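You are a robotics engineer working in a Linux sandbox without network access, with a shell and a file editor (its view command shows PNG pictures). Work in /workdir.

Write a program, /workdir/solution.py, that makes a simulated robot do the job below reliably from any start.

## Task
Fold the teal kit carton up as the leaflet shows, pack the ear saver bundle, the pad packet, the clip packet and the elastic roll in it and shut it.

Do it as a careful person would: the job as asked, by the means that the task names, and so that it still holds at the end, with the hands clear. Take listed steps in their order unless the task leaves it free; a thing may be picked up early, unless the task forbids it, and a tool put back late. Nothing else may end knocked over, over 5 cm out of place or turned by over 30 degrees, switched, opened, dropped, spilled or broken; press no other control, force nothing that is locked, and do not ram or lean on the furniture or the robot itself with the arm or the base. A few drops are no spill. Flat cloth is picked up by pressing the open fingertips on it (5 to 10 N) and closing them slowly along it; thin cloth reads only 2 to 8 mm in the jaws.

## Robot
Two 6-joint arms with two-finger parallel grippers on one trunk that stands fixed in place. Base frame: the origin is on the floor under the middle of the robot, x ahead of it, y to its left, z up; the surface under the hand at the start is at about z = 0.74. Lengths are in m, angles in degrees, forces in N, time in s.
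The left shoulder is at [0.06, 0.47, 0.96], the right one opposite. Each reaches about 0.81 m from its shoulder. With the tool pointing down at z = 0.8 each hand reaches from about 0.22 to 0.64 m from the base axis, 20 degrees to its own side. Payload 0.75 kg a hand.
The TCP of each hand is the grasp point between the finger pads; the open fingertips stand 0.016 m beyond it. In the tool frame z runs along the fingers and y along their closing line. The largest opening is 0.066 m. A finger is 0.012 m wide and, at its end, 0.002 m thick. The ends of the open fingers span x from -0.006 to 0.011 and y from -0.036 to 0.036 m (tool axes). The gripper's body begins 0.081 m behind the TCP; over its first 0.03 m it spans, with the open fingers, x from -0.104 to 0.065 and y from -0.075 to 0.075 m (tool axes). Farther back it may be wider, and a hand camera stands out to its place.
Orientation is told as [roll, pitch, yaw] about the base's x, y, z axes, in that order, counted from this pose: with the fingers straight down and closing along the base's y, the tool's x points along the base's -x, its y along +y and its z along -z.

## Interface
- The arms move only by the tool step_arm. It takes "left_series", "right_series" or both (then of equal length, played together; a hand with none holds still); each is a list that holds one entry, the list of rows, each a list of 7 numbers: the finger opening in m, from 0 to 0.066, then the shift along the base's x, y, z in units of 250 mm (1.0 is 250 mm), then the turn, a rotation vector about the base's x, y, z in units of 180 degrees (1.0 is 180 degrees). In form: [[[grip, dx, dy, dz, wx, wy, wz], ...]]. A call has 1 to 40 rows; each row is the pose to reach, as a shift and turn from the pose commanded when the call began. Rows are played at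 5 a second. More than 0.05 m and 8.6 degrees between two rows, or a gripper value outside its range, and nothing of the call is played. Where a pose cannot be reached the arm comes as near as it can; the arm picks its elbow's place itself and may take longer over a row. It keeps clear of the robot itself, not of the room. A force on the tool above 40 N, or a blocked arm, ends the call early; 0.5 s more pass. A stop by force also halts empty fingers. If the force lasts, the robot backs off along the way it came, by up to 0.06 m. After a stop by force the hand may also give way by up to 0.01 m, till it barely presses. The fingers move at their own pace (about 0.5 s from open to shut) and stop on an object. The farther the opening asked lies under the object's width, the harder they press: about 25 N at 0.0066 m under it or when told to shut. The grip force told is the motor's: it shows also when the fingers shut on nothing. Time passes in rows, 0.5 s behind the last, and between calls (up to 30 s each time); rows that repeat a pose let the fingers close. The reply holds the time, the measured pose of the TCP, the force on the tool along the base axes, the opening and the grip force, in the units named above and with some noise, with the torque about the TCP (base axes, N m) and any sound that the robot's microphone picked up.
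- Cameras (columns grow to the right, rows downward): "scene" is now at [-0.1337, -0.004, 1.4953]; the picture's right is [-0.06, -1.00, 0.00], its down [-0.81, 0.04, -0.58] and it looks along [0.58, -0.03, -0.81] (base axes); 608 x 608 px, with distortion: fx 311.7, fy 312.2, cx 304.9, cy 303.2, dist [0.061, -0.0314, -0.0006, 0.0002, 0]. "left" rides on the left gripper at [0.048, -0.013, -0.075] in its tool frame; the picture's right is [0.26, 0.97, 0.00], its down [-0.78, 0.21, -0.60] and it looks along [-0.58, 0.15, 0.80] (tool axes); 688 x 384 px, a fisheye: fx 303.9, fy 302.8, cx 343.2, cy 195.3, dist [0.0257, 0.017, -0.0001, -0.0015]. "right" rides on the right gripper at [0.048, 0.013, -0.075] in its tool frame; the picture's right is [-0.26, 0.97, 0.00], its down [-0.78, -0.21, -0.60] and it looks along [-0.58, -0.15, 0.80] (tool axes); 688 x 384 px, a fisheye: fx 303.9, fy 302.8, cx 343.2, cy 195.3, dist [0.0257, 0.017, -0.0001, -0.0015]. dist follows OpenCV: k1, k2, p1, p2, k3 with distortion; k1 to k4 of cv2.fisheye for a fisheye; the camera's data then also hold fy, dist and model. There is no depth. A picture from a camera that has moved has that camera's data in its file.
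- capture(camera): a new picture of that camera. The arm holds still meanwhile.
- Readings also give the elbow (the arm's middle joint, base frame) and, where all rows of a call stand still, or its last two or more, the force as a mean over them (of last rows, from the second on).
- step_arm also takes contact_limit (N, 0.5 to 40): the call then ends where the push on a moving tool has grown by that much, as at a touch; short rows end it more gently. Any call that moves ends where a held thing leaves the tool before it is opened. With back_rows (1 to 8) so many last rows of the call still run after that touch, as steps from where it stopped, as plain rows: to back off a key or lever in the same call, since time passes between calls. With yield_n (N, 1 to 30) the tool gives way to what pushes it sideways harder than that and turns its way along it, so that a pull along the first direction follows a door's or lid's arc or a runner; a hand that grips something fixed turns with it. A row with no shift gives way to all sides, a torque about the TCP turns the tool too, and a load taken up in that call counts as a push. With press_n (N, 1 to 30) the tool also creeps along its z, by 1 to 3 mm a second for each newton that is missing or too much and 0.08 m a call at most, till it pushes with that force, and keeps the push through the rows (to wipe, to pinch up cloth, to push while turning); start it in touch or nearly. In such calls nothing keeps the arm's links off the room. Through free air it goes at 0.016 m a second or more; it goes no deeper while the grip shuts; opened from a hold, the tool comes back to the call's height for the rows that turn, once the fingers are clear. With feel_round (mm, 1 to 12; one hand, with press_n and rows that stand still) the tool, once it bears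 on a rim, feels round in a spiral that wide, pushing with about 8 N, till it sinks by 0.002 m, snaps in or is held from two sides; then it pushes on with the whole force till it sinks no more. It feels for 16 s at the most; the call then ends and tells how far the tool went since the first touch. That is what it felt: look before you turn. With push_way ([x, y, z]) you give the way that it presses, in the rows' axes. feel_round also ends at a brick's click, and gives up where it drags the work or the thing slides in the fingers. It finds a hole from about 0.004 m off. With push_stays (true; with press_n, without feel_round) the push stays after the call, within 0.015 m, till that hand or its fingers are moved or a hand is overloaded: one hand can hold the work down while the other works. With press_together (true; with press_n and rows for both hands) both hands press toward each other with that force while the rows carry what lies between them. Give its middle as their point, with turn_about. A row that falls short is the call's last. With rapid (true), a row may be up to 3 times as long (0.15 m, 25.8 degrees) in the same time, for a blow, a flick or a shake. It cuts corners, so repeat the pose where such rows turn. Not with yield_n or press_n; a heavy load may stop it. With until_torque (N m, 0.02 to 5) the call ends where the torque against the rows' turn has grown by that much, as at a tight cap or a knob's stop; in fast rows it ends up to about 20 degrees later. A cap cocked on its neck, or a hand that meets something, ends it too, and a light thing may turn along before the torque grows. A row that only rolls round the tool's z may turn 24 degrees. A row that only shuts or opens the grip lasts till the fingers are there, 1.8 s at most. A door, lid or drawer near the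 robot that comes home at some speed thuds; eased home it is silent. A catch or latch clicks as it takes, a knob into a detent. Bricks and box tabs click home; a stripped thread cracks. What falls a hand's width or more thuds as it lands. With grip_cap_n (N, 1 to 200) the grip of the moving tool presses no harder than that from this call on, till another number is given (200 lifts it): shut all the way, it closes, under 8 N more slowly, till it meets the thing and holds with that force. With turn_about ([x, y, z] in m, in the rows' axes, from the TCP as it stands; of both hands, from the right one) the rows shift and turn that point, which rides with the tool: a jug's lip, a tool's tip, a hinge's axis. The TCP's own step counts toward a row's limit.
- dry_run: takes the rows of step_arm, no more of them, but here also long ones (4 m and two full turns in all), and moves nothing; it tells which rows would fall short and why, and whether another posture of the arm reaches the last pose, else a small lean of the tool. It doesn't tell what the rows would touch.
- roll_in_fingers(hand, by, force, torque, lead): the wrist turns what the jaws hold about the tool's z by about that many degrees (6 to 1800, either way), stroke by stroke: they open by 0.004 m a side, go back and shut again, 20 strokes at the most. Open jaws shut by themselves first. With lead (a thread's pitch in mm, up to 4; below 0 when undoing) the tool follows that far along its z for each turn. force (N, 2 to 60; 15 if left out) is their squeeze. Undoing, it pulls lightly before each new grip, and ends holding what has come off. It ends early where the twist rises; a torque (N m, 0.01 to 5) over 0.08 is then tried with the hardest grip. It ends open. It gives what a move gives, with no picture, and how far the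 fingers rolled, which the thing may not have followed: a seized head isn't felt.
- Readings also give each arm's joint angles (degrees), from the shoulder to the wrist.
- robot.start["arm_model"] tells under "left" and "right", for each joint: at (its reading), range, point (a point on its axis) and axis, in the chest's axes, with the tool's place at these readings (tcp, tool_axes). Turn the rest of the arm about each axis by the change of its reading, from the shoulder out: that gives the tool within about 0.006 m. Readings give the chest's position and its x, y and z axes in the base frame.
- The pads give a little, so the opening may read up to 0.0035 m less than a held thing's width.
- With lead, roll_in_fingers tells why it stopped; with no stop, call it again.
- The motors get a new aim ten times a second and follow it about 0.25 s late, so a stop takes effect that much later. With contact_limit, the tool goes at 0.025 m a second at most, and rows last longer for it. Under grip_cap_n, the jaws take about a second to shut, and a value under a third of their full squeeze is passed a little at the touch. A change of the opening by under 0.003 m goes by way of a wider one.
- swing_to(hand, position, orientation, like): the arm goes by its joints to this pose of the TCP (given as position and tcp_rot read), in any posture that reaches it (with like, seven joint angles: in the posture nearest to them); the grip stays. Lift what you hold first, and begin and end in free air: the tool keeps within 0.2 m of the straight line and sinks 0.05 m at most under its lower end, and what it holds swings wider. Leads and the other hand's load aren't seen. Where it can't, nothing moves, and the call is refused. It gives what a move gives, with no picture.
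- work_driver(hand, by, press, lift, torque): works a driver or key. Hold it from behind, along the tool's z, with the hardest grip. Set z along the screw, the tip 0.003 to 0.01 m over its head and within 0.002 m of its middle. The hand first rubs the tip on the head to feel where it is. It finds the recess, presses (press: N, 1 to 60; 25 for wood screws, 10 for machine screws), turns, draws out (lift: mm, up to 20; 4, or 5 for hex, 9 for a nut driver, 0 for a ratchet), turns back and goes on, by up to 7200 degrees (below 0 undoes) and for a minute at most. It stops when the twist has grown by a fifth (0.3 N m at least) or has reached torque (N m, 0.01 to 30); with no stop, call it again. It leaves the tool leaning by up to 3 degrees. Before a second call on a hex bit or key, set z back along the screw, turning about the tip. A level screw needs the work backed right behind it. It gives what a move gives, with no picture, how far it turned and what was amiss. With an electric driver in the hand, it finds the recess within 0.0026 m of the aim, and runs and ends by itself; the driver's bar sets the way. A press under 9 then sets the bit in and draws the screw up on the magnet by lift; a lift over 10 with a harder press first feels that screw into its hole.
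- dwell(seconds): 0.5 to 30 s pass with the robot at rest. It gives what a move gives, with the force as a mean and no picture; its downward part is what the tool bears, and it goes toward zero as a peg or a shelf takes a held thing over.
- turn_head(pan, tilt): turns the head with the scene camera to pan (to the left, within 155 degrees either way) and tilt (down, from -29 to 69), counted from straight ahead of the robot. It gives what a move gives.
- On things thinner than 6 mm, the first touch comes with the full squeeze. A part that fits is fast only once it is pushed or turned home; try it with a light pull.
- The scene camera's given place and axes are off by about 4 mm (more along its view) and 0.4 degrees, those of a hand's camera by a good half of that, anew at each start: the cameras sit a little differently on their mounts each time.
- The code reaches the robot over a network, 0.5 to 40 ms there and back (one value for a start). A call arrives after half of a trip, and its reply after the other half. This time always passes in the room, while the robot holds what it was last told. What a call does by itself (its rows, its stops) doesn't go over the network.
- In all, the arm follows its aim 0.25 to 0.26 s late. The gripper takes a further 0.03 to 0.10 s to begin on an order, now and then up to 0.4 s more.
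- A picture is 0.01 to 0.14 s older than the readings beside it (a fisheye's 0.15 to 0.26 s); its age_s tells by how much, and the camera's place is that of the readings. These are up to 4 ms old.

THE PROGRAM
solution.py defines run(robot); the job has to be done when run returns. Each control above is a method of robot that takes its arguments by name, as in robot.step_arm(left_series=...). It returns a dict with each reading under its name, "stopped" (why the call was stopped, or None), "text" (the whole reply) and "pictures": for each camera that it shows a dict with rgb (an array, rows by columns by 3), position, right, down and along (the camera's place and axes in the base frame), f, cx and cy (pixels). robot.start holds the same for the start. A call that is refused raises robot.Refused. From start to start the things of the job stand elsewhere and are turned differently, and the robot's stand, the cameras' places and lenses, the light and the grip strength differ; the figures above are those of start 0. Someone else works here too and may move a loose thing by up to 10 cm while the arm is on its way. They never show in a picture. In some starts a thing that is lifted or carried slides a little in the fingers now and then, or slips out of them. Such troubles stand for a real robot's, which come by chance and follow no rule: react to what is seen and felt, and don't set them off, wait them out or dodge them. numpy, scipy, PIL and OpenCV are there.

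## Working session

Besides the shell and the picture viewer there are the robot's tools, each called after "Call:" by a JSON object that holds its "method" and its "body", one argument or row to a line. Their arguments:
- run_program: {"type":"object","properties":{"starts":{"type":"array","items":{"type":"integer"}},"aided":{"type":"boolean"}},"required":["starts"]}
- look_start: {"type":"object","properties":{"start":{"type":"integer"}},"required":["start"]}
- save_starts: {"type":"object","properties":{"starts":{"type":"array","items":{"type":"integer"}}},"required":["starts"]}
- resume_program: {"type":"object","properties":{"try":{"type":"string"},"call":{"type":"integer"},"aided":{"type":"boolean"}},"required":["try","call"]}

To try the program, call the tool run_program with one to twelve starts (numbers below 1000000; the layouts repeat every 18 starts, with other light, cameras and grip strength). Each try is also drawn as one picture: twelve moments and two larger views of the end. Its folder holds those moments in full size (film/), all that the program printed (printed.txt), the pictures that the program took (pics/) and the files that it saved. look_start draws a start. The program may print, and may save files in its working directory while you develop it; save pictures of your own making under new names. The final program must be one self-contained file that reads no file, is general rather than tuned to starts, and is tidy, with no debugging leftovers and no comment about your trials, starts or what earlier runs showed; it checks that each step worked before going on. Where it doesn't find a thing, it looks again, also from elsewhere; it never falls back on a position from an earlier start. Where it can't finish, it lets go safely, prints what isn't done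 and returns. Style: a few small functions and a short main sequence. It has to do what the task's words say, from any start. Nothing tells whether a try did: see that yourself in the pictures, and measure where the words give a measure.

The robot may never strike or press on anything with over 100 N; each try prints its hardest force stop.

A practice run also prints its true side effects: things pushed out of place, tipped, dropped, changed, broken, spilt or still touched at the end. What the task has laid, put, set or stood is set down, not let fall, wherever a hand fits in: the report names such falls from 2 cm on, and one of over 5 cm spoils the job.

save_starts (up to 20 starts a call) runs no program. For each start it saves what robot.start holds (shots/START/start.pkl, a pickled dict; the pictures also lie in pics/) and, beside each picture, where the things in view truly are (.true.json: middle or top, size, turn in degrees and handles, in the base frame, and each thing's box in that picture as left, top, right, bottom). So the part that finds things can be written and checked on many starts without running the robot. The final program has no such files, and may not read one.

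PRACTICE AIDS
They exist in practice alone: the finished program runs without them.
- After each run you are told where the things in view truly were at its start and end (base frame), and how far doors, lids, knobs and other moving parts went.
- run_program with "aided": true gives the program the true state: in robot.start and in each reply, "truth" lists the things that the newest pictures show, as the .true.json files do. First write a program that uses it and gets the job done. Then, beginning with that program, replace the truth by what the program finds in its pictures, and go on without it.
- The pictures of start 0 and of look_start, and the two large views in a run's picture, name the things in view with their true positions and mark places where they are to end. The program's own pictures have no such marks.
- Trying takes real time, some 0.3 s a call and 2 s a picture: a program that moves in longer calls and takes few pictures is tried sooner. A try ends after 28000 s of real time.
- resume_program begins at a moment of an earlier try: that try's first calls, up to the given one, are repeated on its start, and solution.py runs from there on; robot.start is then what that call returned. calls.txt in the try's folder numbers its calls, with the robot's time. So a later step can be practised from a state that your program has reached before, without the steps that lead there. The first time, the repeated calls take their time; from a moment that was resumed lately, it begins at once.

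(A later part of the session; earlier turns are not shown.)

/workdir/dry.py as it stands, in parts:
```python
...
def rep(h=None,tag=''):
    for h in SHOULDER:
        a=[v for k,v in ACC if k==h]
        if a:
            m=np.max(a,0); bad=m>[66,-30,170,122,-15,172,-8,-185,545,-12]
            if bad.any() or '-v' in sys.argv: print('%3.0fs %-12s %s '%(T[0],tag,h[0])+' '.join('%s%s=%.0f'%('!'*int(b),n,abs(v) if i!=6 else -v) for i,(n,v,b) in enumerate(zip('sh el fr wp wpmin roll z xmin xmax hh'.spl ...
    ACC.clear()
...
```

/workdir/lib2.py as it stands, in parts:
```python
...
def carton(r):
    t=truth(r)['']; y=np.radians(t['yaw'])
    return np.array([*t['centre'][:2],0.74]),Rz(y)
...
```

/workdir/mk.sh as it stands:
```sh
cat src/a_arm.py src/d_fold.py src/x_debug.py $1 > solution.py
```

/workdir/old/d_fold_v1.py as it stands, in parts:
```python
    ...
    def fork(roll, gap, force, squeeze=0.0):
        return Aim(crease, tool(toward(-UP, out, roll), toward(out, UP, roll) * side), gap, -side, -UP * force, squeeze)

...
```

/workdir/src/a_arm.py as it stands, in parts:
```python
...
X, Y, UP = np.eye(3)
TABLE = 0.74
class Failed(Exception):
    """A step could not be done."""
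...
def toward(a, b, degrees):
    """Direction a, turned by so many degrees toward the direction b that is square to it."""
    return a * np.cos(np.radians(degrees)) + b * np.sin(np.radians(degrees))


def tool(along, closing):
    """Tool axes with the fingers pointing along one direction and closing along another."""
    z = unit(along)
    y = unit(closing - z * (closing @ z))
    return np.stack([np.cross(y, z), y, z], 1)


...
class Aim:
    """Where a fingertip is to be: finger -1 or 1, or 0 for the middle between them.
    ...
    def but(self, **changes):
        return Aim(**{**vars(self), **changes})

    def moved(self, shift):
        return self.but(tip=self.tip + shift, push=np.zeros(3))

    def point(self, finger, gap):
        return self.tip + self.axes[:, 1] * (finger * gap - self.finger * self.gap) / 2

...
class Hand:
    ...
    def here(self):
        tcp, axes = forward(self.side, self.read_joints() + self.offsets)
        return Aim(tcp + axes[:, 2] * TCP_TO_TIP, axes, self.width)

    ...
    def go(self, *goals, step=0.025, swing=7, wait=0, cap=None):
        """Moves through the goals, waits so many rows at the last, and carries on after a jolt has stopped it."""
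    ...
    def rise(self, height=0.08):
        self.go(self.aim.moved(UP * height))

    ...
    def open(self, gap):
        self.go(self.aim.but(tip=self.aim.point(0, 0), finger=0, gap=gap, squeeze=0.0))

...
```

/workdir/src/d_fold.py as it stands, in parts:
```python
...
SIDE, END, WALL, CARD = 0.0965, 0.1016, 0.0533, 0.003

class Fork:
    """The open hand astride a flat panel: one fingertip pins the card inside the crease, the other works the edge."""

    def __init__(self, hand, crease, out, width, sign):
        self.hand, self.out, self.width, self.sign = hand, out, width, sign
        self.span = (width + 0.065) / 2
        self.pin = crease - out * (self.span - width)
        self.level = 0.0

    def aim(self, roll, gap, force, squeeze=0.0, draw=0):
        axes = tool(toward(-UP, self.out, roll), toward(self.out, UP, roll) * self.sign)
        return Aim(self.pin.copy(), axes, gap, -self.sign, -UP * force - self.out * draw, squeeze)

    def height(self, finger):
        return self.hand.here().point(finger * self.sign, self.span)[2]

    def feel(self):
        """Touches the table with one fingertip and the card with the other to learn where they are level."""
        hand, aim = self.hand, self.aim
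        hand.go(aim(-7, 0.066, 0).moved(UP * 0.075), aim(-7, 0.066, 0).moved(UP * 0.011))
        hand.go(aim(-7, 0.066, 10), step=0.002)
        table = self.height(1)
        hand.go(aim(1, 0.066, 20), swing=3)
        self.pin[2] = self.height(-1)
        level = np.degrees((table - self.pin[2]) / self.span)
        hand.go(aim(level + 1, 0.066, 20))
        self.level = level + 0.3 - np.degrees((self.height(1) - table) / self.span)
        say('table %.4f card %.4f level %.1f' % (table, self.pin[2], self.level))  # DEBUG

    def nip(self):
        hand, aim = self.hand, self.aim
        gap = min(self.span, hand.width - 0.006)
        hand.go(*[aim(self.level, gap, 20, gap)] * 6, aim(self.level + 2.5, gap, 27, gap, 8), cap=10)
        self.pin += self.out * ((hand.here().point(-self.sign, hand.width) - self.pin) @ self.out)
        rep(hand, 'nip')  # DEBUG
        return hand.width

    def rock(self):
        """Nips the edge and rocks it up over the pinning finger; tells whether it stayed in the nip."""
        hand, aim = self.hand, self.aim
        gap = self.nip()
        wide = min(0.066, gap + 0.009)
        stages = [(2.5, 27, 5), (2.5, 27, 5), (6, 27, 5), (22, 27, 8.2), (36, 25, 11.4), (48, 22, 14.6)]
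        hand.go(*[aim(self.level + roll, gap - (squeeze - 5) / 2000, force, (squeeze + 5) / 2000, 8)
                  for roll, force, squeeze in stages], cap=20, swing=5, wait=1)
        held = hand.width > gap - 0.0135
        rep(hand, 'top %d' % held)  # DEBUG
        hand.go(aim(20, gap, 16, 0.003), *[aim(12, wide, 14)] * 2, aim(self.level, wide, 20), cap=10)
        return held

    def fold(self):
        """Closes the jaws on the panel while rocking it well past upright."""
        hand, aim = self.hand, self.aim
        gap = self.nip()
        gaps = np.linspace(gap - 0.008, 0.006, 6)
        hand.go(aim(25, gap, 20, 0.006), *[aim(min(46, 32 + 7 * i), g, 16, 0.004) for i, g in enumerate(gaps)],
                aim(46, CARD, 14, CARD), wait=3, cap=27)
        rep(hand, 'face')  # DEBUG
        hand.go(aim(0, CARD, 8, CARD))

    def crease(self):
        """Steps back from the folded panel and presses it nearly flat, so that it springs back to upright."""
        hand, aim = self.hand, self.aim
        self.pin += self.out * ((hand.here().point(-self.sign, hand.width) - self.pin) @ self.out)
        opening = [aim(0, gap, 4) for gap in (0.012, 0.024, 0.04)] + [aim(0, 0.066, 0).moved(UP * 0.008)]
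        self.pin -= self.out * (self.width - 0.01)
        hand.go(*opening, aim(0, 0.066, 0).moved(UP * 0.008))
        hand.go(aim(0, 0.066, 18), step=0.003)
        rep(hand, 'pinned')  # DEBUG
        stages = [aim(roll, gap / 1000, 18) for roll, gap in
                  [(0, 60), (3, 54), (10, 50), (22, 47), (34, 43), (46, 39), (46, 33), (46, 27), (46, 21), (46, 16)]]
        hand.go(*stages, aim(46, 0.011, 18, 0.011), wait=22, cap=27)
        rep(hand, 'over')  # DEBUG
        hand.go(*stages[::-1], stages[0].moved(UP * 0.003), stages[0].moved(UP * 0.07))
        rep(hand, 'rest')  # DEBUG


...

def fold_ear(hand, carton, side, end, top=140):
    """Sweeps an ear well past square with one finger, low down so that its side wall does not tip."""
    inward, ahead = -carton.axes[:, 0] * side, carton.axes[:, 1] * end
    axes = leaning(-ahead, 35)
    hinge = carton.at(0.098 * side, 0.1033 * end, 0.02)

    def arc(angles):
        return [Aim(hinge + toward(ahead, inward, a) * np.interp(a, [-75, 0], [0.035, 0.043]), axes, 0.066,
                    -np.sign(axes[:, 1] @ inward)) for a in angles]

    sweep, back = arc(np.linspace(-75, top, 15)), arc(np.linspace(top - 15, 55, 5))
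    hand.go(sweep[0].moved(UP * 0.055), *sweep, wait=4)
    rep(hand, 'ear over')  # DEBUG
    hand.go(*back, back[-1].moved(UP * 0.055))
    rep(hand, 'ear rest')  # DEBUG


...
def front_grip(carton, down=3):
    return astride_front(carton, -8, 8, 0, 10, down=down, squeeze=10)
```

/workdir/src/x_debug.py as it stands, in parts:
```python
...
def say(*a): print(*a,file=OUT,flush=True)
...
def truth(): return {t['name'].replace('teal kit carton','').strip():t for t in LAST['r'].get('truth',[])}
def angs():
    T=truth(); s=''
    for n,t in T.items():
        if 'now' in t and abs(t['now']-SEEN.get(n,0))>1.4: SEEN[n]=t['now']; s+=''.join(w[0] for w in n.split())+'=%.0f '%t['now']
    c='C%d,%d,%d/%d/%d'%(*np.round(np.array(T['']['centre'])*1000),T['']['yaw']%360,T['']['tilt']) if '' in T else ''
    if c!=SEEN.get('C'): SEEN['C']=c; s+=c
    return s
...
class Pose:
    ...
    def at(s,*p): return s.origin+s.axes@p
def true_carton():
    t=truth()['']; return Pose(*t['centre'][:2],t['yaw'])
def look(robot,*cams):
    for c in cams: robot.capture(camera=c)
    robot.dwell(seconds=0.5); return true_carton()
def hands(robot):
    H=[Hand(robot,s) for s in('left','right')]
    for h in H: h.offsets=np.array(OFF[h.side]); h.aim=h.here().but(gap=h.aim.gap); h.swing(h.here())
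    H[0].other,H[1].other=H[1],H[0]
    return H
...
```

Call:
{"method": "resume_program", "body": {
  "try": "040_start7",
  "call": 167,
  "aided": true
}}

```text
start 7: the program ran to its end; ended at 438 s after 61 calls; force stops 1, the hardest at 40 N; side effects: kit box right side is still touched; picture: runs/043_start7/film.png
truly, at the start (base frame, m): teal kit carton middle [0.392, -0.112, 0.741], turned 157.0 degrees; ear saver bundle middle [0.268, 0.258, 0.75], turned 41.0 degrees; teal kit carton inside top [0.392, -0.113, 0.743], turned 157.0 degrees; pad packet middle [0.545, 0.148, 0.751], turned -6.0 degrees; clip packet middle [0.456, 0.219, 0.751], turned -101.0 degrees; elastic roll middle [0.308, 0.144, 0.75], turned 180.0 degrees; teal kit carton right side middle [0.279, -0.064, 0.741], turned to 0.0 degrees (shut 90.0, open 0.0); teal kit carton right front ear middle [0.329, 0.054, 0.741], turned to -0.0 degrees (shut 90.0, open 0.0); shield visor middle [0.499, 0.49, 0.82], turned -93.0 degrees; wide pad middle [0.245, 0.38, 0.749], turned -85.0 degrees; teal kit carton front wall middle [0.442, 0.006, 0.741], turned to -0.0 degrees (shut 90.0, open 0.0); chin guard middle [0.391, 0.49, 0.747], turned -88.0 degrees; teal kit carton right back ear middle [0.229, -0.182, 0.741], turned to 0.0 degrees (shut 90.0, open 0.0); teal kit carton wall top middle [0.454, 0.034, 0.741], turned to -0.0 degrees (shut 90.0, open 0.0); wide pad middle [0.245, 0.45, 0.749], turned -88.0 degrees; teal kit carton inner wall middle [0.465, 0.061, 0.741], turned to 0.0 degrees (shut 90.0, open 0.0)
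truly, at the end (base frame, m): teal kit carton middle [0.287, -0.025, 0.742], turned 170.0 degrees; ear saver bundle middle [0.268, 0.258, 0.75], turned 41.0 degrees; teal kit carton inside top [0.287, -0.026, 0.743], turned 170.0 degrees; pad packet middle [0.545, 0.148, 0.751], turned -6.0 degrees; clip packet middle [0.456, 0.219, 0.751], turned -101.0 degrees; elastic roll middle [0.308, 0.144, 0.75], turned 180.0 degrees; teal kit carton left lid wing middle [0.354, -0.295, 0.743], turned to 4.0 degrees (shut 90.0, open 0.0); teal kit carton inner wall middle [0.304, 0.069, 0.769], turned to 93.4 degrees (shut 90.0, open 0.0); teal kit carton front wall middle [0.305, 0.076, 0.768], turned to 89.5 degrees (shut 90.0, open 0.0); teal kit carton wall top middle [0.305, 0.072, 0.795], turned to 85.8 degrees (shut 90.0, open 0.0); teal kit carton left side middle [0.382, -0.042, 0.768], turned to 90.1 degrees (shut 90.0, open 0.0); teal kit carton lid middle [0.244, -0.272, 0.741], turned to 0.0 degrees (shut 90.0, open 0.0); teal kit carton left back ear middle [0.338, -0.148, 0.768], turned to 59.7 degrees (shut 90.0, open 0.0); teal kit carton right side middle [0.193, -0.008, 0.768], turned to 90.3 degrees (shut 90.0, open 0.0); teal kit carton back wall middle [0.265, -0.151, 0.742], turned to -0.0 degrees (shut 90.0, open 0.0); teal kit carton lid flap middle [0.223, -0.389, 0.742], turned to 0.7 degrees (shut 90.0, open 0.0)
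truly, parts that move: teal kit carton right side turns from 90 (shut) to 0 (open) degrees: 0 at the start, 0 to 90.3 on the way, 90.3 at the end; teal kit carton right front ear turns from 90 (shut) to 0 (open) degrees: -0 at the start, -0 to -0 on the way, -0 at the end; teal kit carton front wall turns from 90 (shut) to 0 (open) degrees: -0 at the start, -0 to 89.6 on the way, 89.5 at the end; teal kit carton right back ear turns from 90 (shut) to 0 (open) degrees: 0 at the start, 0 to 0 on the way, 0 at the end; teal kit carton wall top turns from 90 (shut) to 0 (open) degrees: -0 at the start, -0 to 86.9 on the way, 85.8 at the end; teal kit carton inner wall turns from 90 (shut) to 0 (open) degrees: 0 at the start, 0 to 93.7 on the way, 93.4 at the end; teal kit carton left lid wing turns from 90 (shut) to 0 (open) degrees: 0.2 at the start, 0.2 to 17.1 on the way, 4 at the end; teal kit carton lid turns from 90 (shut) to 0 (open) degrees: 0 at the start, 0 to 0.3 on the way, 0 at the end
```

```bash
cd /workdir; cat $(ls -d runs/*|tail -1)/out.txt
```

```text
12 0 20 g52.6 | w5.6 g52.3/11 F7,15 | w8.4 g52.3/11 F10,15 | w11.9 g52.1/10 F2,15 | w0.2 g43.4/0 F-1,15  fw=90 iw=93 wt=86 rs=90 lbe=60 ls=90 C343,-33,742/179/0
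18 0 20 g53.8 | w4.8 g47.5/7 F7,15 | w7.2 g47.3/7 F3,15 | w10.2 g47.3/6 F5,15 | w0.6 g44.4/0 F5,17  C336,-33,742/178/0
18 -6 20 g54.0 | w5.6 g48.2/8 F-3,12 | w8.2 g48.2/8 F-1,13 | w11.4 g48.0/8 F1,13 | w0.3 g45.4/0 F7,14  C331,-32,742/177/0
18 6 20 g51.8 | w3.3 g45.8/8 F4,19 | w5.9 g45.8/8 F2,16 | w1.3 g42.0/0 F5,18  C316,-31,742/176/0
22 0 26 g52.6 | w6.5 g49.2/17 F11,20 | w9.2 g49.0/17 F6,18 | w0.7 g42.7/0 F9,21  C308,-30,742/175/0
27 0 26 g56.2 | w6.5 g51.6/11 F10,19 | w9.4 g51.4/11 F5,19 | w12.4 g51.1/11 F11,22 | w17.1 g50.9/10 F3,20  llw=17 C300,-29,742/173/0
STOP 3 stopped in row 2 (right hand): the force on the tool passed its limit at 40 N (t
27 6 26 g55.4 | w4.1 g46.1/0 F6,22  llw=4 C285,-27,742/172/0
```

```bash
cd /workdir && cat > m2.py <<'E'
def main(robot):
    left,right=hands(robot); right.rise(0.01); left.open(0.06); left.rise(0.08)
    for name,crease,out,w,sg in (('left lid wing',(-0.092,0.25),(-1,0,0),0.0448,-1),('lid flap',(0,0.3478),(0,1,0),0.0435,-1)):
      c=true_carton(); right.go(Fork(right,c.at(*crease,CARD),c.axes@out,w,sg).aim(0,0.066,0).moved(UP*0.04)); c=look(robot,'right')
      for cap,drag,press in ((10,20,11),(12,20,15),(14,20,20),(15,20,27)):
        c=true_carton()
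        f=Fork(right,c.at(*crease,CARD),c.axes@out,w,sg); f.level=-3.0; f.pin[2]=0.7433; aim=f.aim
        right.go(aim(f.level,0.066,0).moved(UP*0.008)); right.go(aim(f.level,0.066,14),step=0.003)
        gap=f.span; right.go(*[aim(f.level, gap, 14, gap)] * 5, cap=10); gap=right.width
        f.pin += f.out * ((right.here().point(-f.sign, gap) - f.pin) @ f.out); s='g%.1f '%(gap*1e3)
        A=[]
        for a in (0,0,0,2,4.5,7,10,13,16,20):
            f.pin-=f.out*drag/1e4; A.append(aim(f.level+a,gap,press,0.009,0.3*press))
        right.go(*A,cap=cap)
        s+='| w%.1f '%truth()[name]['now']+'g%.1f/%.0f '%(right.width*1e3,right.reply['right_grip_force'])+'F%.0f,%.0f,%.0f '%tuple(right.reply['right_contact_force'])
        say(cap,drag,press,s,angs())
        right.go(aim(8,0.066,0).moved(UP*0.008))
        if truth()[name]['now']>1.5: break
      right.rise(0.03)
E
sh mk.sh m2.py
```

```text
(no output)
```

Call:
{"method": "resume_program", "body": {
  "try": "040_start7",
  "call": 167,
  "aided": true
}}

```text
start 7: the program ran to its end; ended at 390 s after 28 calls; force stops 0; side effects: none; picture: runs/044_start7/film.png
truly, at the start (base frame, m): teal kit carton middle [0.392, -0.112, 0.741], turned 157.0 degrees; ear saver bundle middle [0.268, 0.258, 0.75], turned 41.0 degrees; teal kit carton inside top [0.392, -0.113, 0.743], turned 157.0 degrees; pad packet middle [0.545, 0.148, 0.751], turned -6.0 degrees; clip packet middle [0.456, 0.219, 0.751], turned -101.0 degrees; elastic roll middle [0.308, 0.144, 0.75], turned 180.0 degrees; teal kit carton right side middle [0.279, -0.064, 0.741], turned to 0.0 degrees (shut 90.0, open 0.0); teal kit carton right front ear middle [0.329, 0.054, 0.741], turned to -0.0 degrees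 (shut 90.0, open 0.0); shield visor middle [0.499, 0.49, 0.82], turned -93.0 degrees; wide pad middle [0.245, 0.38, 0.749], turned -85.0 degrees; teal kit carton front wall middle [0.442, 0.006, 0.741], turned to -0.0 degrees (shut 90.0, open 0.0); chin guard middle [0.391, 0.49, 0.747], turned -88.0 degrees; teal kit carton right back ear middle [0.229, -0.182, 0.741], turned to 0.0 degrees (shut 90.0, open 0.0); teal kit carton wall top middle [0.454, 0.034, 0.741], turned to -0.0 degrees (shut 90.0, open 0.0); wide pad middle [0.245, 0.45, 0.749], turned -88.0 degrees; teal kit carton inner wall middle [0.465, 0.061, 0.741], turned to 0.0 degrees (shut 90.0, open 0.0)
truly, at the end (base frame, m): teal kit carton middle [0.301, 0.003, 0.742], turned 175.0 degrees; ear saver bundle middle [0.268, 0.258, 0.75], turned 41.0 degrees; teal kit carton inside top [0.301, 0.001, 0.743], turned 175.0 degrees; pad packet middle [0.545, 0.148, 0.751], turned -6.0 degrees; clip packet middle [0.456, 0.219, 0.751], turned -101.0 degrees; elastic roll middle [0.308, 0.144, 0.75], turned 180.0 degrees; teal kit carton lid flap middle [0.27, -0.366, 0.743], turned to 4.9 degrees (shut 90.0, open 0.0); teal kit carton wall top middle [0.309, 0.101, 0.795], turned to 85.9 degrees (shut 90.0, open 0.0); teal kit carton inner wall middle [0.309, 0.097, 0.769], turned to 93.3 degrees (shut 90.0, open 0.0); teal kit carton front wall middle [0.31, 0.104, 0.768], turned to 89.5 degrees (shut 90.0, open 0.0); teal kit carton left side middle [0.397, -0.005, 0.768], turned to 90.1 degrees (shut 90.0, open 0.0); teal kit carton lid middle [0.28, -0.248, 0.741], turned to 0.0 degrees (shut 90.0, open 0.0); teal kit carton right side middle [0.205, 0.011, 0.768], turned to 90.1 degrees (shut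 90.0, open 0.0); teal kit carton right lid wing middle [0.167, -0.242, 0.742], turned to 0.3 degrees (shut 90.0, open 0.0); teal kit carton left lid wing middle [0.392, -0.261, 0.743], turned to 5.1 degrees (shut 90.0, open 0.0); teal kit carton left back ear middle [0.363, -0.116, 0.768], turned to 59.8 degrees (shut 90.0, open 0.0)
truly, parts that move: teal kit carton right side turns from 90 (shut) to 0 (open) degrees: 0 at the start, 0 to 90.2 on the way, 90.1 at the end; teal kit carton right front ear turns from 90 (shut) to 0 (open) degrees: -0 at the start, -0 to -0 on the way, -0 at the end; teal kit carton front wall turns from 90 (shut) to 0 (open) degrees: -0 at the start, -0 to 89.6 on the way, 89.5 at the end; teal kit carton right back ear turns from 90 (shut) to 0 (open) degrees: 0 at the start, 0 to 0 on the way, 0 at the end; teal kit carton wall top turns from 90 (shut) to 0 (open) degrees: -0 at the start, -0 to 86.9 on the way, 85.9 at the end; teal kit carton inner wall turns from 90 (shut) to 0 (open) degrees: 0 at the start, 0 to 93.7 on the way, 93.3 at the end; teal kit carton left lid wing turns from 90 (shut) to 0 (open) degrees: 0.2 at the start, 0.2 to 22 on the way, 5.1 at the end; teal kit carton lid turns from 90 (shut) to 0 (open) degrees: 0 at the start, 0 to 0 on the way, 0 at the end
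```

```bash
cd /workdir; cat $(ls -d runs/*|tail -1)/out.txt
```

```text
10 20 11 g52.3 | w0.4 g42.7/0 F4,1,10  wt=86 iw=93 fw=90 lbe=60 ls=90 rs=90 C326,-31,742/178/0
12 20 15 g53.3 | w22.0 g45.6/5 F8,3,13  llw=22 C302,-26,742/175/0
10 20 11 g50.6 | w22.6 g49.2/8 F-2,-9,7  lf=23 llw=5 C301,-5,742/175/0
```

```bash
cd /workdir && python3 - <<'E'
s=open('src/d_fold.py').read()
a=s.index("class Fork"); b=s.index("def fold_ear")
s=s[:a]+'''class Fork:
    """The open hand astride a flat panel: one fingertip pins the card inside the crease, the other works the edge."""

    def __init__(self, hand, carton, crease, out, width):
        self.hand, self.local, self.width = hand, (crease, out), width
        self.out, self.sign = carton.axes @ out, out[0] - out[1]
        self.span = (width + 0.067) / 2
        self.pin = carton.at(*crease, CARD) - self.out * (self.span - width)
        self.level = 0.0

    def aim(self, roll, gap, force, squeeze=0.0, draw=0):
        axes = tool(toward(-UP, self.out, roll), toward(self.out, UP, roll) * self.sign)
        return Aim(self.pin.copy(), axes, gap, -self.sign, -UP * force - self.out * draw, squeeze)

    def height(self, finger):
        return self.hand.here().point(finger * self.sign, self.span)[2]

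    def follow(self):
        self.pin += self.out * ((self.hand.here().point(-self.sign, self.hand.width) - self.pin) @ self.out)

    def feel(self):
        """Touches the card with one fingertip and the table with the other to learn where both bear."""
        hand, aim = self.hand, self.aim
        hand.go(aim(0, 0.066, 0).moved(UP * 0.075), aim(0, 0.066, 0).moved(UP * 0.008))
        hand.go(aim(0, 0.066, 13), step=0.002)
        self.pin[2] = self.height(-1)
        hand.go(aim(-5.5, 0.066, 13).but(tip=self.pin + UP * 0.003), swing=3)
        table = self.height(1)
        level = np.degrees((table - self.pin[2]) / self.span)
        hand.go(aim(level + 1, 0.066, 15))
        self.level = level + 0.4 - np.degrees((self.height(1) - table) / self.span)
        say('table %.4f card %.4f level %.1f' % (table, self.pin[2], self.level))  # DEBUG

    def nip(self):
        gap = min(self.span, self.hand.width - 0.006)
        self.hand.go(self.aim(self.level, gap, 15, gap), wait=4, cap=10)
        self.follow()
        rep(self.hand, 'nip')  # DEBUG
        return self.hand.width

    def rock(self, drag):
        """Nips the edge and rocks it up over the pinning finger; tells whether it stayed in the nip.

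        Dragging the card meanwhile adds the table's friction to the nip.
        """
        hand, aim, gap = self.hand, self.aim, self.nip()
        stages = []
        for roll in (0, 0, 0, 2, 4.5, 7, 10, 13, 16, 20, 25, 31, 37, 43, 48):
            self.pin -= self.out * drag / 15
            stages.append(aim(self.level + roll, gap, 23, 0.008 if roll < 16 else 0.014, 7 * bool(drag)))
        hand.go(*stages, cap=14, wait=1)
        held, wide = hand.width > gap - 0.013, min(0.066, gap + 0.009)
        rep(hand, 'top %d' % held)  # DEBUG
        self.follow()
        hand.go(aim(20, gap, 14, 0.003), *[aim(12, wide, 12)] * 2, aim(self.level, wide, 15), cap=10)
        return held

    def fold(self):
        """Closes the jaws on the panel while rocking it well past upright, and ends holding it upright."""
        hand, aim, gap = self.hand, self.aim, self.nip()
        gaps = np.linspace(gap - 0.008, 0.006, 5)
        hand.go(aim(25, gap, 18, 0.006), *[aim(min(46, 32 + 7 * i), g, 15, 0.004) for i, g in enumerate(gaps)],
                aim(46, CARD, 12, CARD), wait=3, cap=27)
        rep(hand, 'face')  # DEBUG
        self.follow()
        hand.go(aim(0, CARD, 4, CARD))

    def carry(self, place):
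        crease, out = self.local
        self.out = place.axes @ out
        self.pin = place.at(*crease, self.pin[2] - TABLE) - self.out * CARD / 2
        self.hand.go(self.aim(0, CARD, 2, CARD), step=0.012, swing=3)
        rep(self.hand, 'carried')  # DEBUG

    def crease(self):
        """Steps back from the folded panel and presses it nearly flat, so that it springs back to upright."""
        hand, aim = self.hand, self.aim
        opening = [aim(0, gap, 4) for gap in (0.012, 0.022, 0.032)] + [aim(0, 0.036, 0).moved(UP * 0.008)]
        self.pin -= self.out * (self.width - 0.012)
        hand.go(*opening, aim(0, 0.066, 0).moved(UP * 0.008))
        hand.go(aim(0, 0.066, 15), step=0.003)
        rep(hand, 'pinned')  # DEBUG
        stages = [aim(roll, gap / 1000, 15) for roll, gap in
                  [(0, 60), (3, 54), (10, 50), (22, 47), (34, 43), (44, 39), (44, 33), (44, 27), (44, 21), (44, 16)]]
        hand.go(*stages, aim(44, 0.011, 15, 0.011), wait=22, cap=27)
        rep(hand, 'over')  # DEBUG
        hand.go(*stages[::-1], stages[0].moved(UP * 0.003), stages[0].moved(UP * 0.07))
        rep(hand, 'rest')  # DEBUG


def stand_up(fork, place):
    fork.feel()
    if not any(fork.rock(0.028) for _ in range(3)) or not any(fork.rock(0) for _ in range(3)):
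        raise Failed('a panel would not come up')
    fork.fold()
    fork.carry(place)
    fork.crease()


'''+s[b:]
open('src/d_fold.py','w').write(s)
E
cat > m2.py <<'E'
def main(robot):
    left,right=hands(robot); left.aim=left.aim.but(squeeze=0.02); right.rise(0.07)
    left.go(front_grip(Pose(0.375,-0.02,180)),step=0.015); left.open(0.03); left.rise(); c=look(robot,'right')
    stand_up(Fork(right,c,(-0.092,0.235),-X,0.0448),Pose(0.41,-0.01,180)); c=look(robot,'right')
    stand_up(Fork(right,c,(0.092,0.235),X,0.0448),Pose(0.39,-0.06,180)); c=look(robot,'right')
    stand_up(Fork(right,c,(0,0.3478),Y,0.0435),Pose(0.385,-0.05,180)); c=look(robot,'scene')
E
sh mk.sh m2.py; python3 dry.py .343 -.03 180
```

```text
time 172
```

Call:
{"method": "resume_program", "body": {
  "try": "040_start7",
  "call": 167,
  "aided": true
}}

```text
start 7: the program ran to its end; ended at 555 s after 90 calls; force stops 2, the hardest at 40 N; side effects: none; picture: runs/045_start7/film.png
truly, at the start (base frame, m): teal kit carton middle [0.392, -0.112, 0.741], turned 157.0 degrees; ear saver bundle middle [0.268, 0.258, 0.75], turned 41.0 degrees; teal kit carton inside top [0.392, -0.113, 0.743], turned 157.0 degrees; pad packet middle [0.545, 0.148, 0.751], turned -6.0 degrees; clip packet middle [0.456, 0.219, 0.751], turned -101.0 degrees; elastic roll middle [0.308, 0.144, 0.75], turned 180.0 degrees; teal kit carton right side middle [0.279, -0.064, 0.741], turned to 0.0 degrees (shut 90.0, open 0.0); teal kit carton right front ear middle [0.329, 0.054, 0.741], turned to -0.0 degrees (shut 90.0, open 0.0); shield visor middle [0.499, 0.49, 0.82], turned -93.0 degrees; wide pad middle [0.245, 0.38, 0.749], turned -85.0 degrees; teal kit carton front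 wall middle [0.442, 0.006, 0.741], turned to -0.0 degrees (shut 90.0, open 0.0); chin guard middle [0.391, 0.49, 0.747], turned -88.0 degrees; teal kit carton right back ear middle [0.229, -0.182, 0.741], turned to 0.0 degrees (shut 90.0, open 0.0); teal kit carton wall top middle [0.454, 0.034, 0.741], turned to -0.0 degrees (shut 90.0, open 0.0); wide pad middle [0.245, 0.45, 0.749], turned -88.0 degrees; teal kit carton inner wall middle [0.465, 0.061, 0.741], turned to 0.0 degrees (shut 90.0, open 0.0)
truly, at the end (base frame, m): teal kit carton middle [0.395, -0.043, 0.742], turned 179.0 degrees; ear saver bundle middle [0.268, 0.258, 0.75], turned 41.0 degrees; teal kit carton inside top [0.395, -0.045, 0.743], turned 179.0 degrees; pad packet middle [0.545, 0.148, 0.751], turned -6.0 degrees; clip packet middle [0.456, 0.219, 0.751], turned -101.0 degrees; elastic roll middle [0.308, 0.144, 0.75], turned 180.0 degrees; teal kit carton wall top middle [0.397, 0.055, 0.795], turned to 85.9 degrees (shut 90.0, open 0.0); teal kit carton lid flap middle [0.388, -0.39, 0.764], turned to 91.4 degrees (shut 90.0, open 0.0); teal kit carton front wall middle [0.397, 0.059, 0.768], turned to 89.5 degrees (shut 90.0, open 0.0); teal kit carton inner wall middle [0.397, 0.052, 0.769], turned to 93.3 degrees (shut 90.0, open 0.0); teal kit carton lid middle [0.39, -0.294, 0.741], turned to 0.0 degrees (shut 90.0, open 0.0); teal kit carton right lid wing middle [0.299, -0.296, 0.763], turned to 92.5 degrees (shut 90.0, open 0.0); teal kit carton right side middle [0.299, -0.041, 0.768], turned to 90.0 degrees (shut 90.0, open 0.0); teal kit carton left lid wing middle [0.499, -0.3, 0.754], turned to 35.8 degrees (shut 90.0, open 0.0); teal kit carton left side middle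 [0.492, -0.045, 0.768], turned to 90.0 degrees (shut 90.0, open 0.0); teal kit carton back wall middle [0.393, -0.171, 0.742], turned to -0.0 degrees (shut 90.0, open 0.0)
truly, parts that move: teal kit carton right side turns from 90 (shut) to 0 (open) degrees: 0 at the start, 0 to 90.2 on the way, 90 at the end; teal kit carton right front ear turns from 90 (shut) to 0 (open) degrees: -0 at the start, -0 to -0 on the way, -0 at the end; teal kit carton front wall turns from 90 (shut) to 0 (open) degrees: -0 at the start, -0 to 89.7 on the way, 89.5 at the end; teal kit carton right back ear turns from 90 (shut) to 0 (open) degrees: 0 at the start, 0 to 69.4 on the way, 69 at the end; teal kit carton wall top turns from 90 (shut) to 0 (open) degrees: -0 at the start, -0 to 86.9 on the way, 85.9 at the end; teal kit carton inner wall turns from 90 (shut) to 0 (open) degrees: 0 at the start, 0 to 93.7 on the way, 93.3 at the end; teal kit carton left lid wing turns from 90 (shut) to 0 (open) degrees: 0.2 at the start, 0.1 to 68.5 on the way, 35.8 at the end; teal kit carton lid turns from 90 (shut) to 0 (open) degrees: 0 at the start, 0 to 0.2 on the way, 0 at the end
```

```bash
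cd /workdir; cat $(ls -d runs/*|tail -1)/out.txt
```

```text
table 0.7408 card 0.7432 level -2.7
13 nip r e-0,-2,-0 F6,2,10 g59.3/9 wt=86 iw=93 fw=90 lfe=90 lbe=60 rs=90 ls=90 C372,-21,742/179/0
14 top 0 r e-6,-3,-4 F10,1,16 g42.2/0 C346,-19,742/177/0
16 nip r e-3,-1,0 F-1,-2,12 g51.4/9 C343,-19,742/177/0
17 top 1 r e-4,-3,-1 F12,-1,19 g42.0/14 llw=47 C310,-19,742/176/0
19 nip r e-6,-1,0 F0,1,14 g41.3/4 llw=20 C309,-20,742/177/0
20 top 1 r e-2,-0,1 F3,-1,20 g37.9/12 llw=68 
22 nip r e-5,-1,-0 F4,3,16 g38.4/8 llw=25 C308,-22,742/177/0
STOP 15 stopped in row 10 (right hand): the force on the tool passed its limit at 40 N (
27 face r e1,-1,2 F4,-3,13 g0.0/21 llw=16 C305,-22,742/176/0
29 carried r e-1,0,2 F1,1,3 g0.0/21 C353,-46,742/193/0
31 pinned r e-2,-2,0 F3,2,14 g65.3/0 llw=26 rbe=69 C380,-61,742/199/0
32 over r e-1,-3,-3 F7,0,6 g0.0/21 C380,-62,742/199/0
33 rest r e-0,1,-0 F2,1,-2 g60.0/0 C374,-61,742/198/0
table 0.7407 card 0.7426 level -2.7
40 nip r e-1,-1,1 F-1,0,11 g50.2/8 C373,-61,742/198/0
41 top 1 r e1,2,-1 F-20,-6,20 g42.0/13 rlw=48 C405,-50,742/198/0
STOP 12 stopped in row 2 (right hand): the force on the tool passed its limit at 40 N (t
47 nip r e1,1,1 F1,1,10 g39.6/8 rlw=18 C406,-53,742/197/0
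48 top 1 r e2,1,2 F-8,-4,23 g38.9/13 rlw=66 
50 nip r e1,0,0 F-3,-1,10 g35.3/8 rlw=31 C404,-54,742/197/0
STOP 17 stopped in row 2 (right hand): the held thing left the tool; the commanded pose 
55 face r e-1,-1,2 F-6,-2,14 g2.4/14 rlw=129 C400,-55,742/197/0
57 carried r e2,-0,2 F-5,-5,2 g2.4/14 rlw=88 C389,-58,742/180/0
59 pinned r e-2,-1,0 F-4,-1,16 g65.3/0 rlw=70 C388,-59,742/180/0
60 over r e-7,0,2 F-8,-2,19 g8.9/15 rlw=159 llw=36 C388,-58,742/180/0
61 rest r e-1,-1,-1 F-4,-3,-4 g60.2/0 rlw=93 C396,-57,741/180/0
table 0.7404 card 0.7425 level -2.4
68 nip r e-3,-0,0 F2,-0,16 g55.0/9 C395,-57,742/180/0
69 top 0 r e2,1,-2 F2,-7,18 g41.8/3 lf=48 C399,-21,742/180/0
71 nip r e-1,3,0 F4,6,14 g41.5/4 lf=19 C396,-26,742/180/0
72 top 1 r e2,-1,2 F-6,-13,23 g38.4/12 lf=68 C399,0,742/180/0
74 nip r e-1,3,0 F1,3,10 g38.2/8 lf=24 C397,-1,742/180/0
75 top 1 r e-0,1,1 F-11,-8,25 g36.5/11 lf=73 C397,-1,741/180/0
77 nip r e-2,3,0 F1,5,11 g30.7/5 lf=41 C397,-3,742/180/0
STOP 17 stopped in row 2 (right hand): the held thing left the tool; the commanded pose 
82 face r e-0,-6,2 F0,-3,15 g2.9/4 lf=130 C401,-12,742/180/0
84 carried r e0,1,0 F-1,1,0 g2.9/4 lf=88 C393,-50,742/179/0
86 pinned r e-3,-1,0 F2,0,16 g65.5/0 lf=70 C393,-49,742/179/0
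87 over r e-1,-7,2 F-6,-7,18 g8.9/16 lf=157 C394,-51,742/179/0
88 rest r e-0,0,-0 F-5,-0,-3 g60.0/0 lf=91 C395,-43,742/179/0
```

```bash
cd /workdir && ls && ls src old && wc -l src/* old/* m*.py && cat mk.sh && ls runs | tail -5
```

```text
H.pkl
cam.py
dry.py
fork0.py
geo0.py
head.py
lay.py
lg.py
lib0.py
lib1.py
lib2.py
lj.py
m1.py
m2.py
m3.py
mk.sh
mont.py
old
pics
runs
shots
solution.py
src
start0
t.py
vis0.py
old:
d_fold_v1.py
e1.py
e10.py
e11.py
e12.py
e13.py
e14.py
e15.py
e16.py
e17.py
e18.py
e19.py
e2.py
e20.py
e3.py
e4.py
e5.py
e6.py
e7.py
e8.py
e9.py

src:
a_arm.py
d_fold.py
x_debug.py
  231 src/a_arm.py
  132 src/d_fold.py
   44 src/x_debug.py
  118 old/d_fold_v1.py
   21 old/e1.py
   28 old/e10.py
   25 old/e11.py
   38 old/e12.py
   35 old/e13.py
   23 old/e14.py
   22 old/e15.py
   36 old/e16.py
   31 old/e17.py
   14 old/e18.py
   20 old/e19.py
   32 old/e2.py
    4 old/e20.py
   22 old/e3.py
   18 old/e4.py
   47 old/e5.py
   39 old/e6.py
   30 old/e7.py
   46 old/e8.py
   45 old/e9.py
   16 m1.py
    6 m2.py
   11 m3.py
   14 mont.py
 1148 total
cat src/a_arm.py src/d_fold.py src/x_debug.py $1 > solution.py
041_start7
042_start7
043_start7
044_start7
045_start7
```

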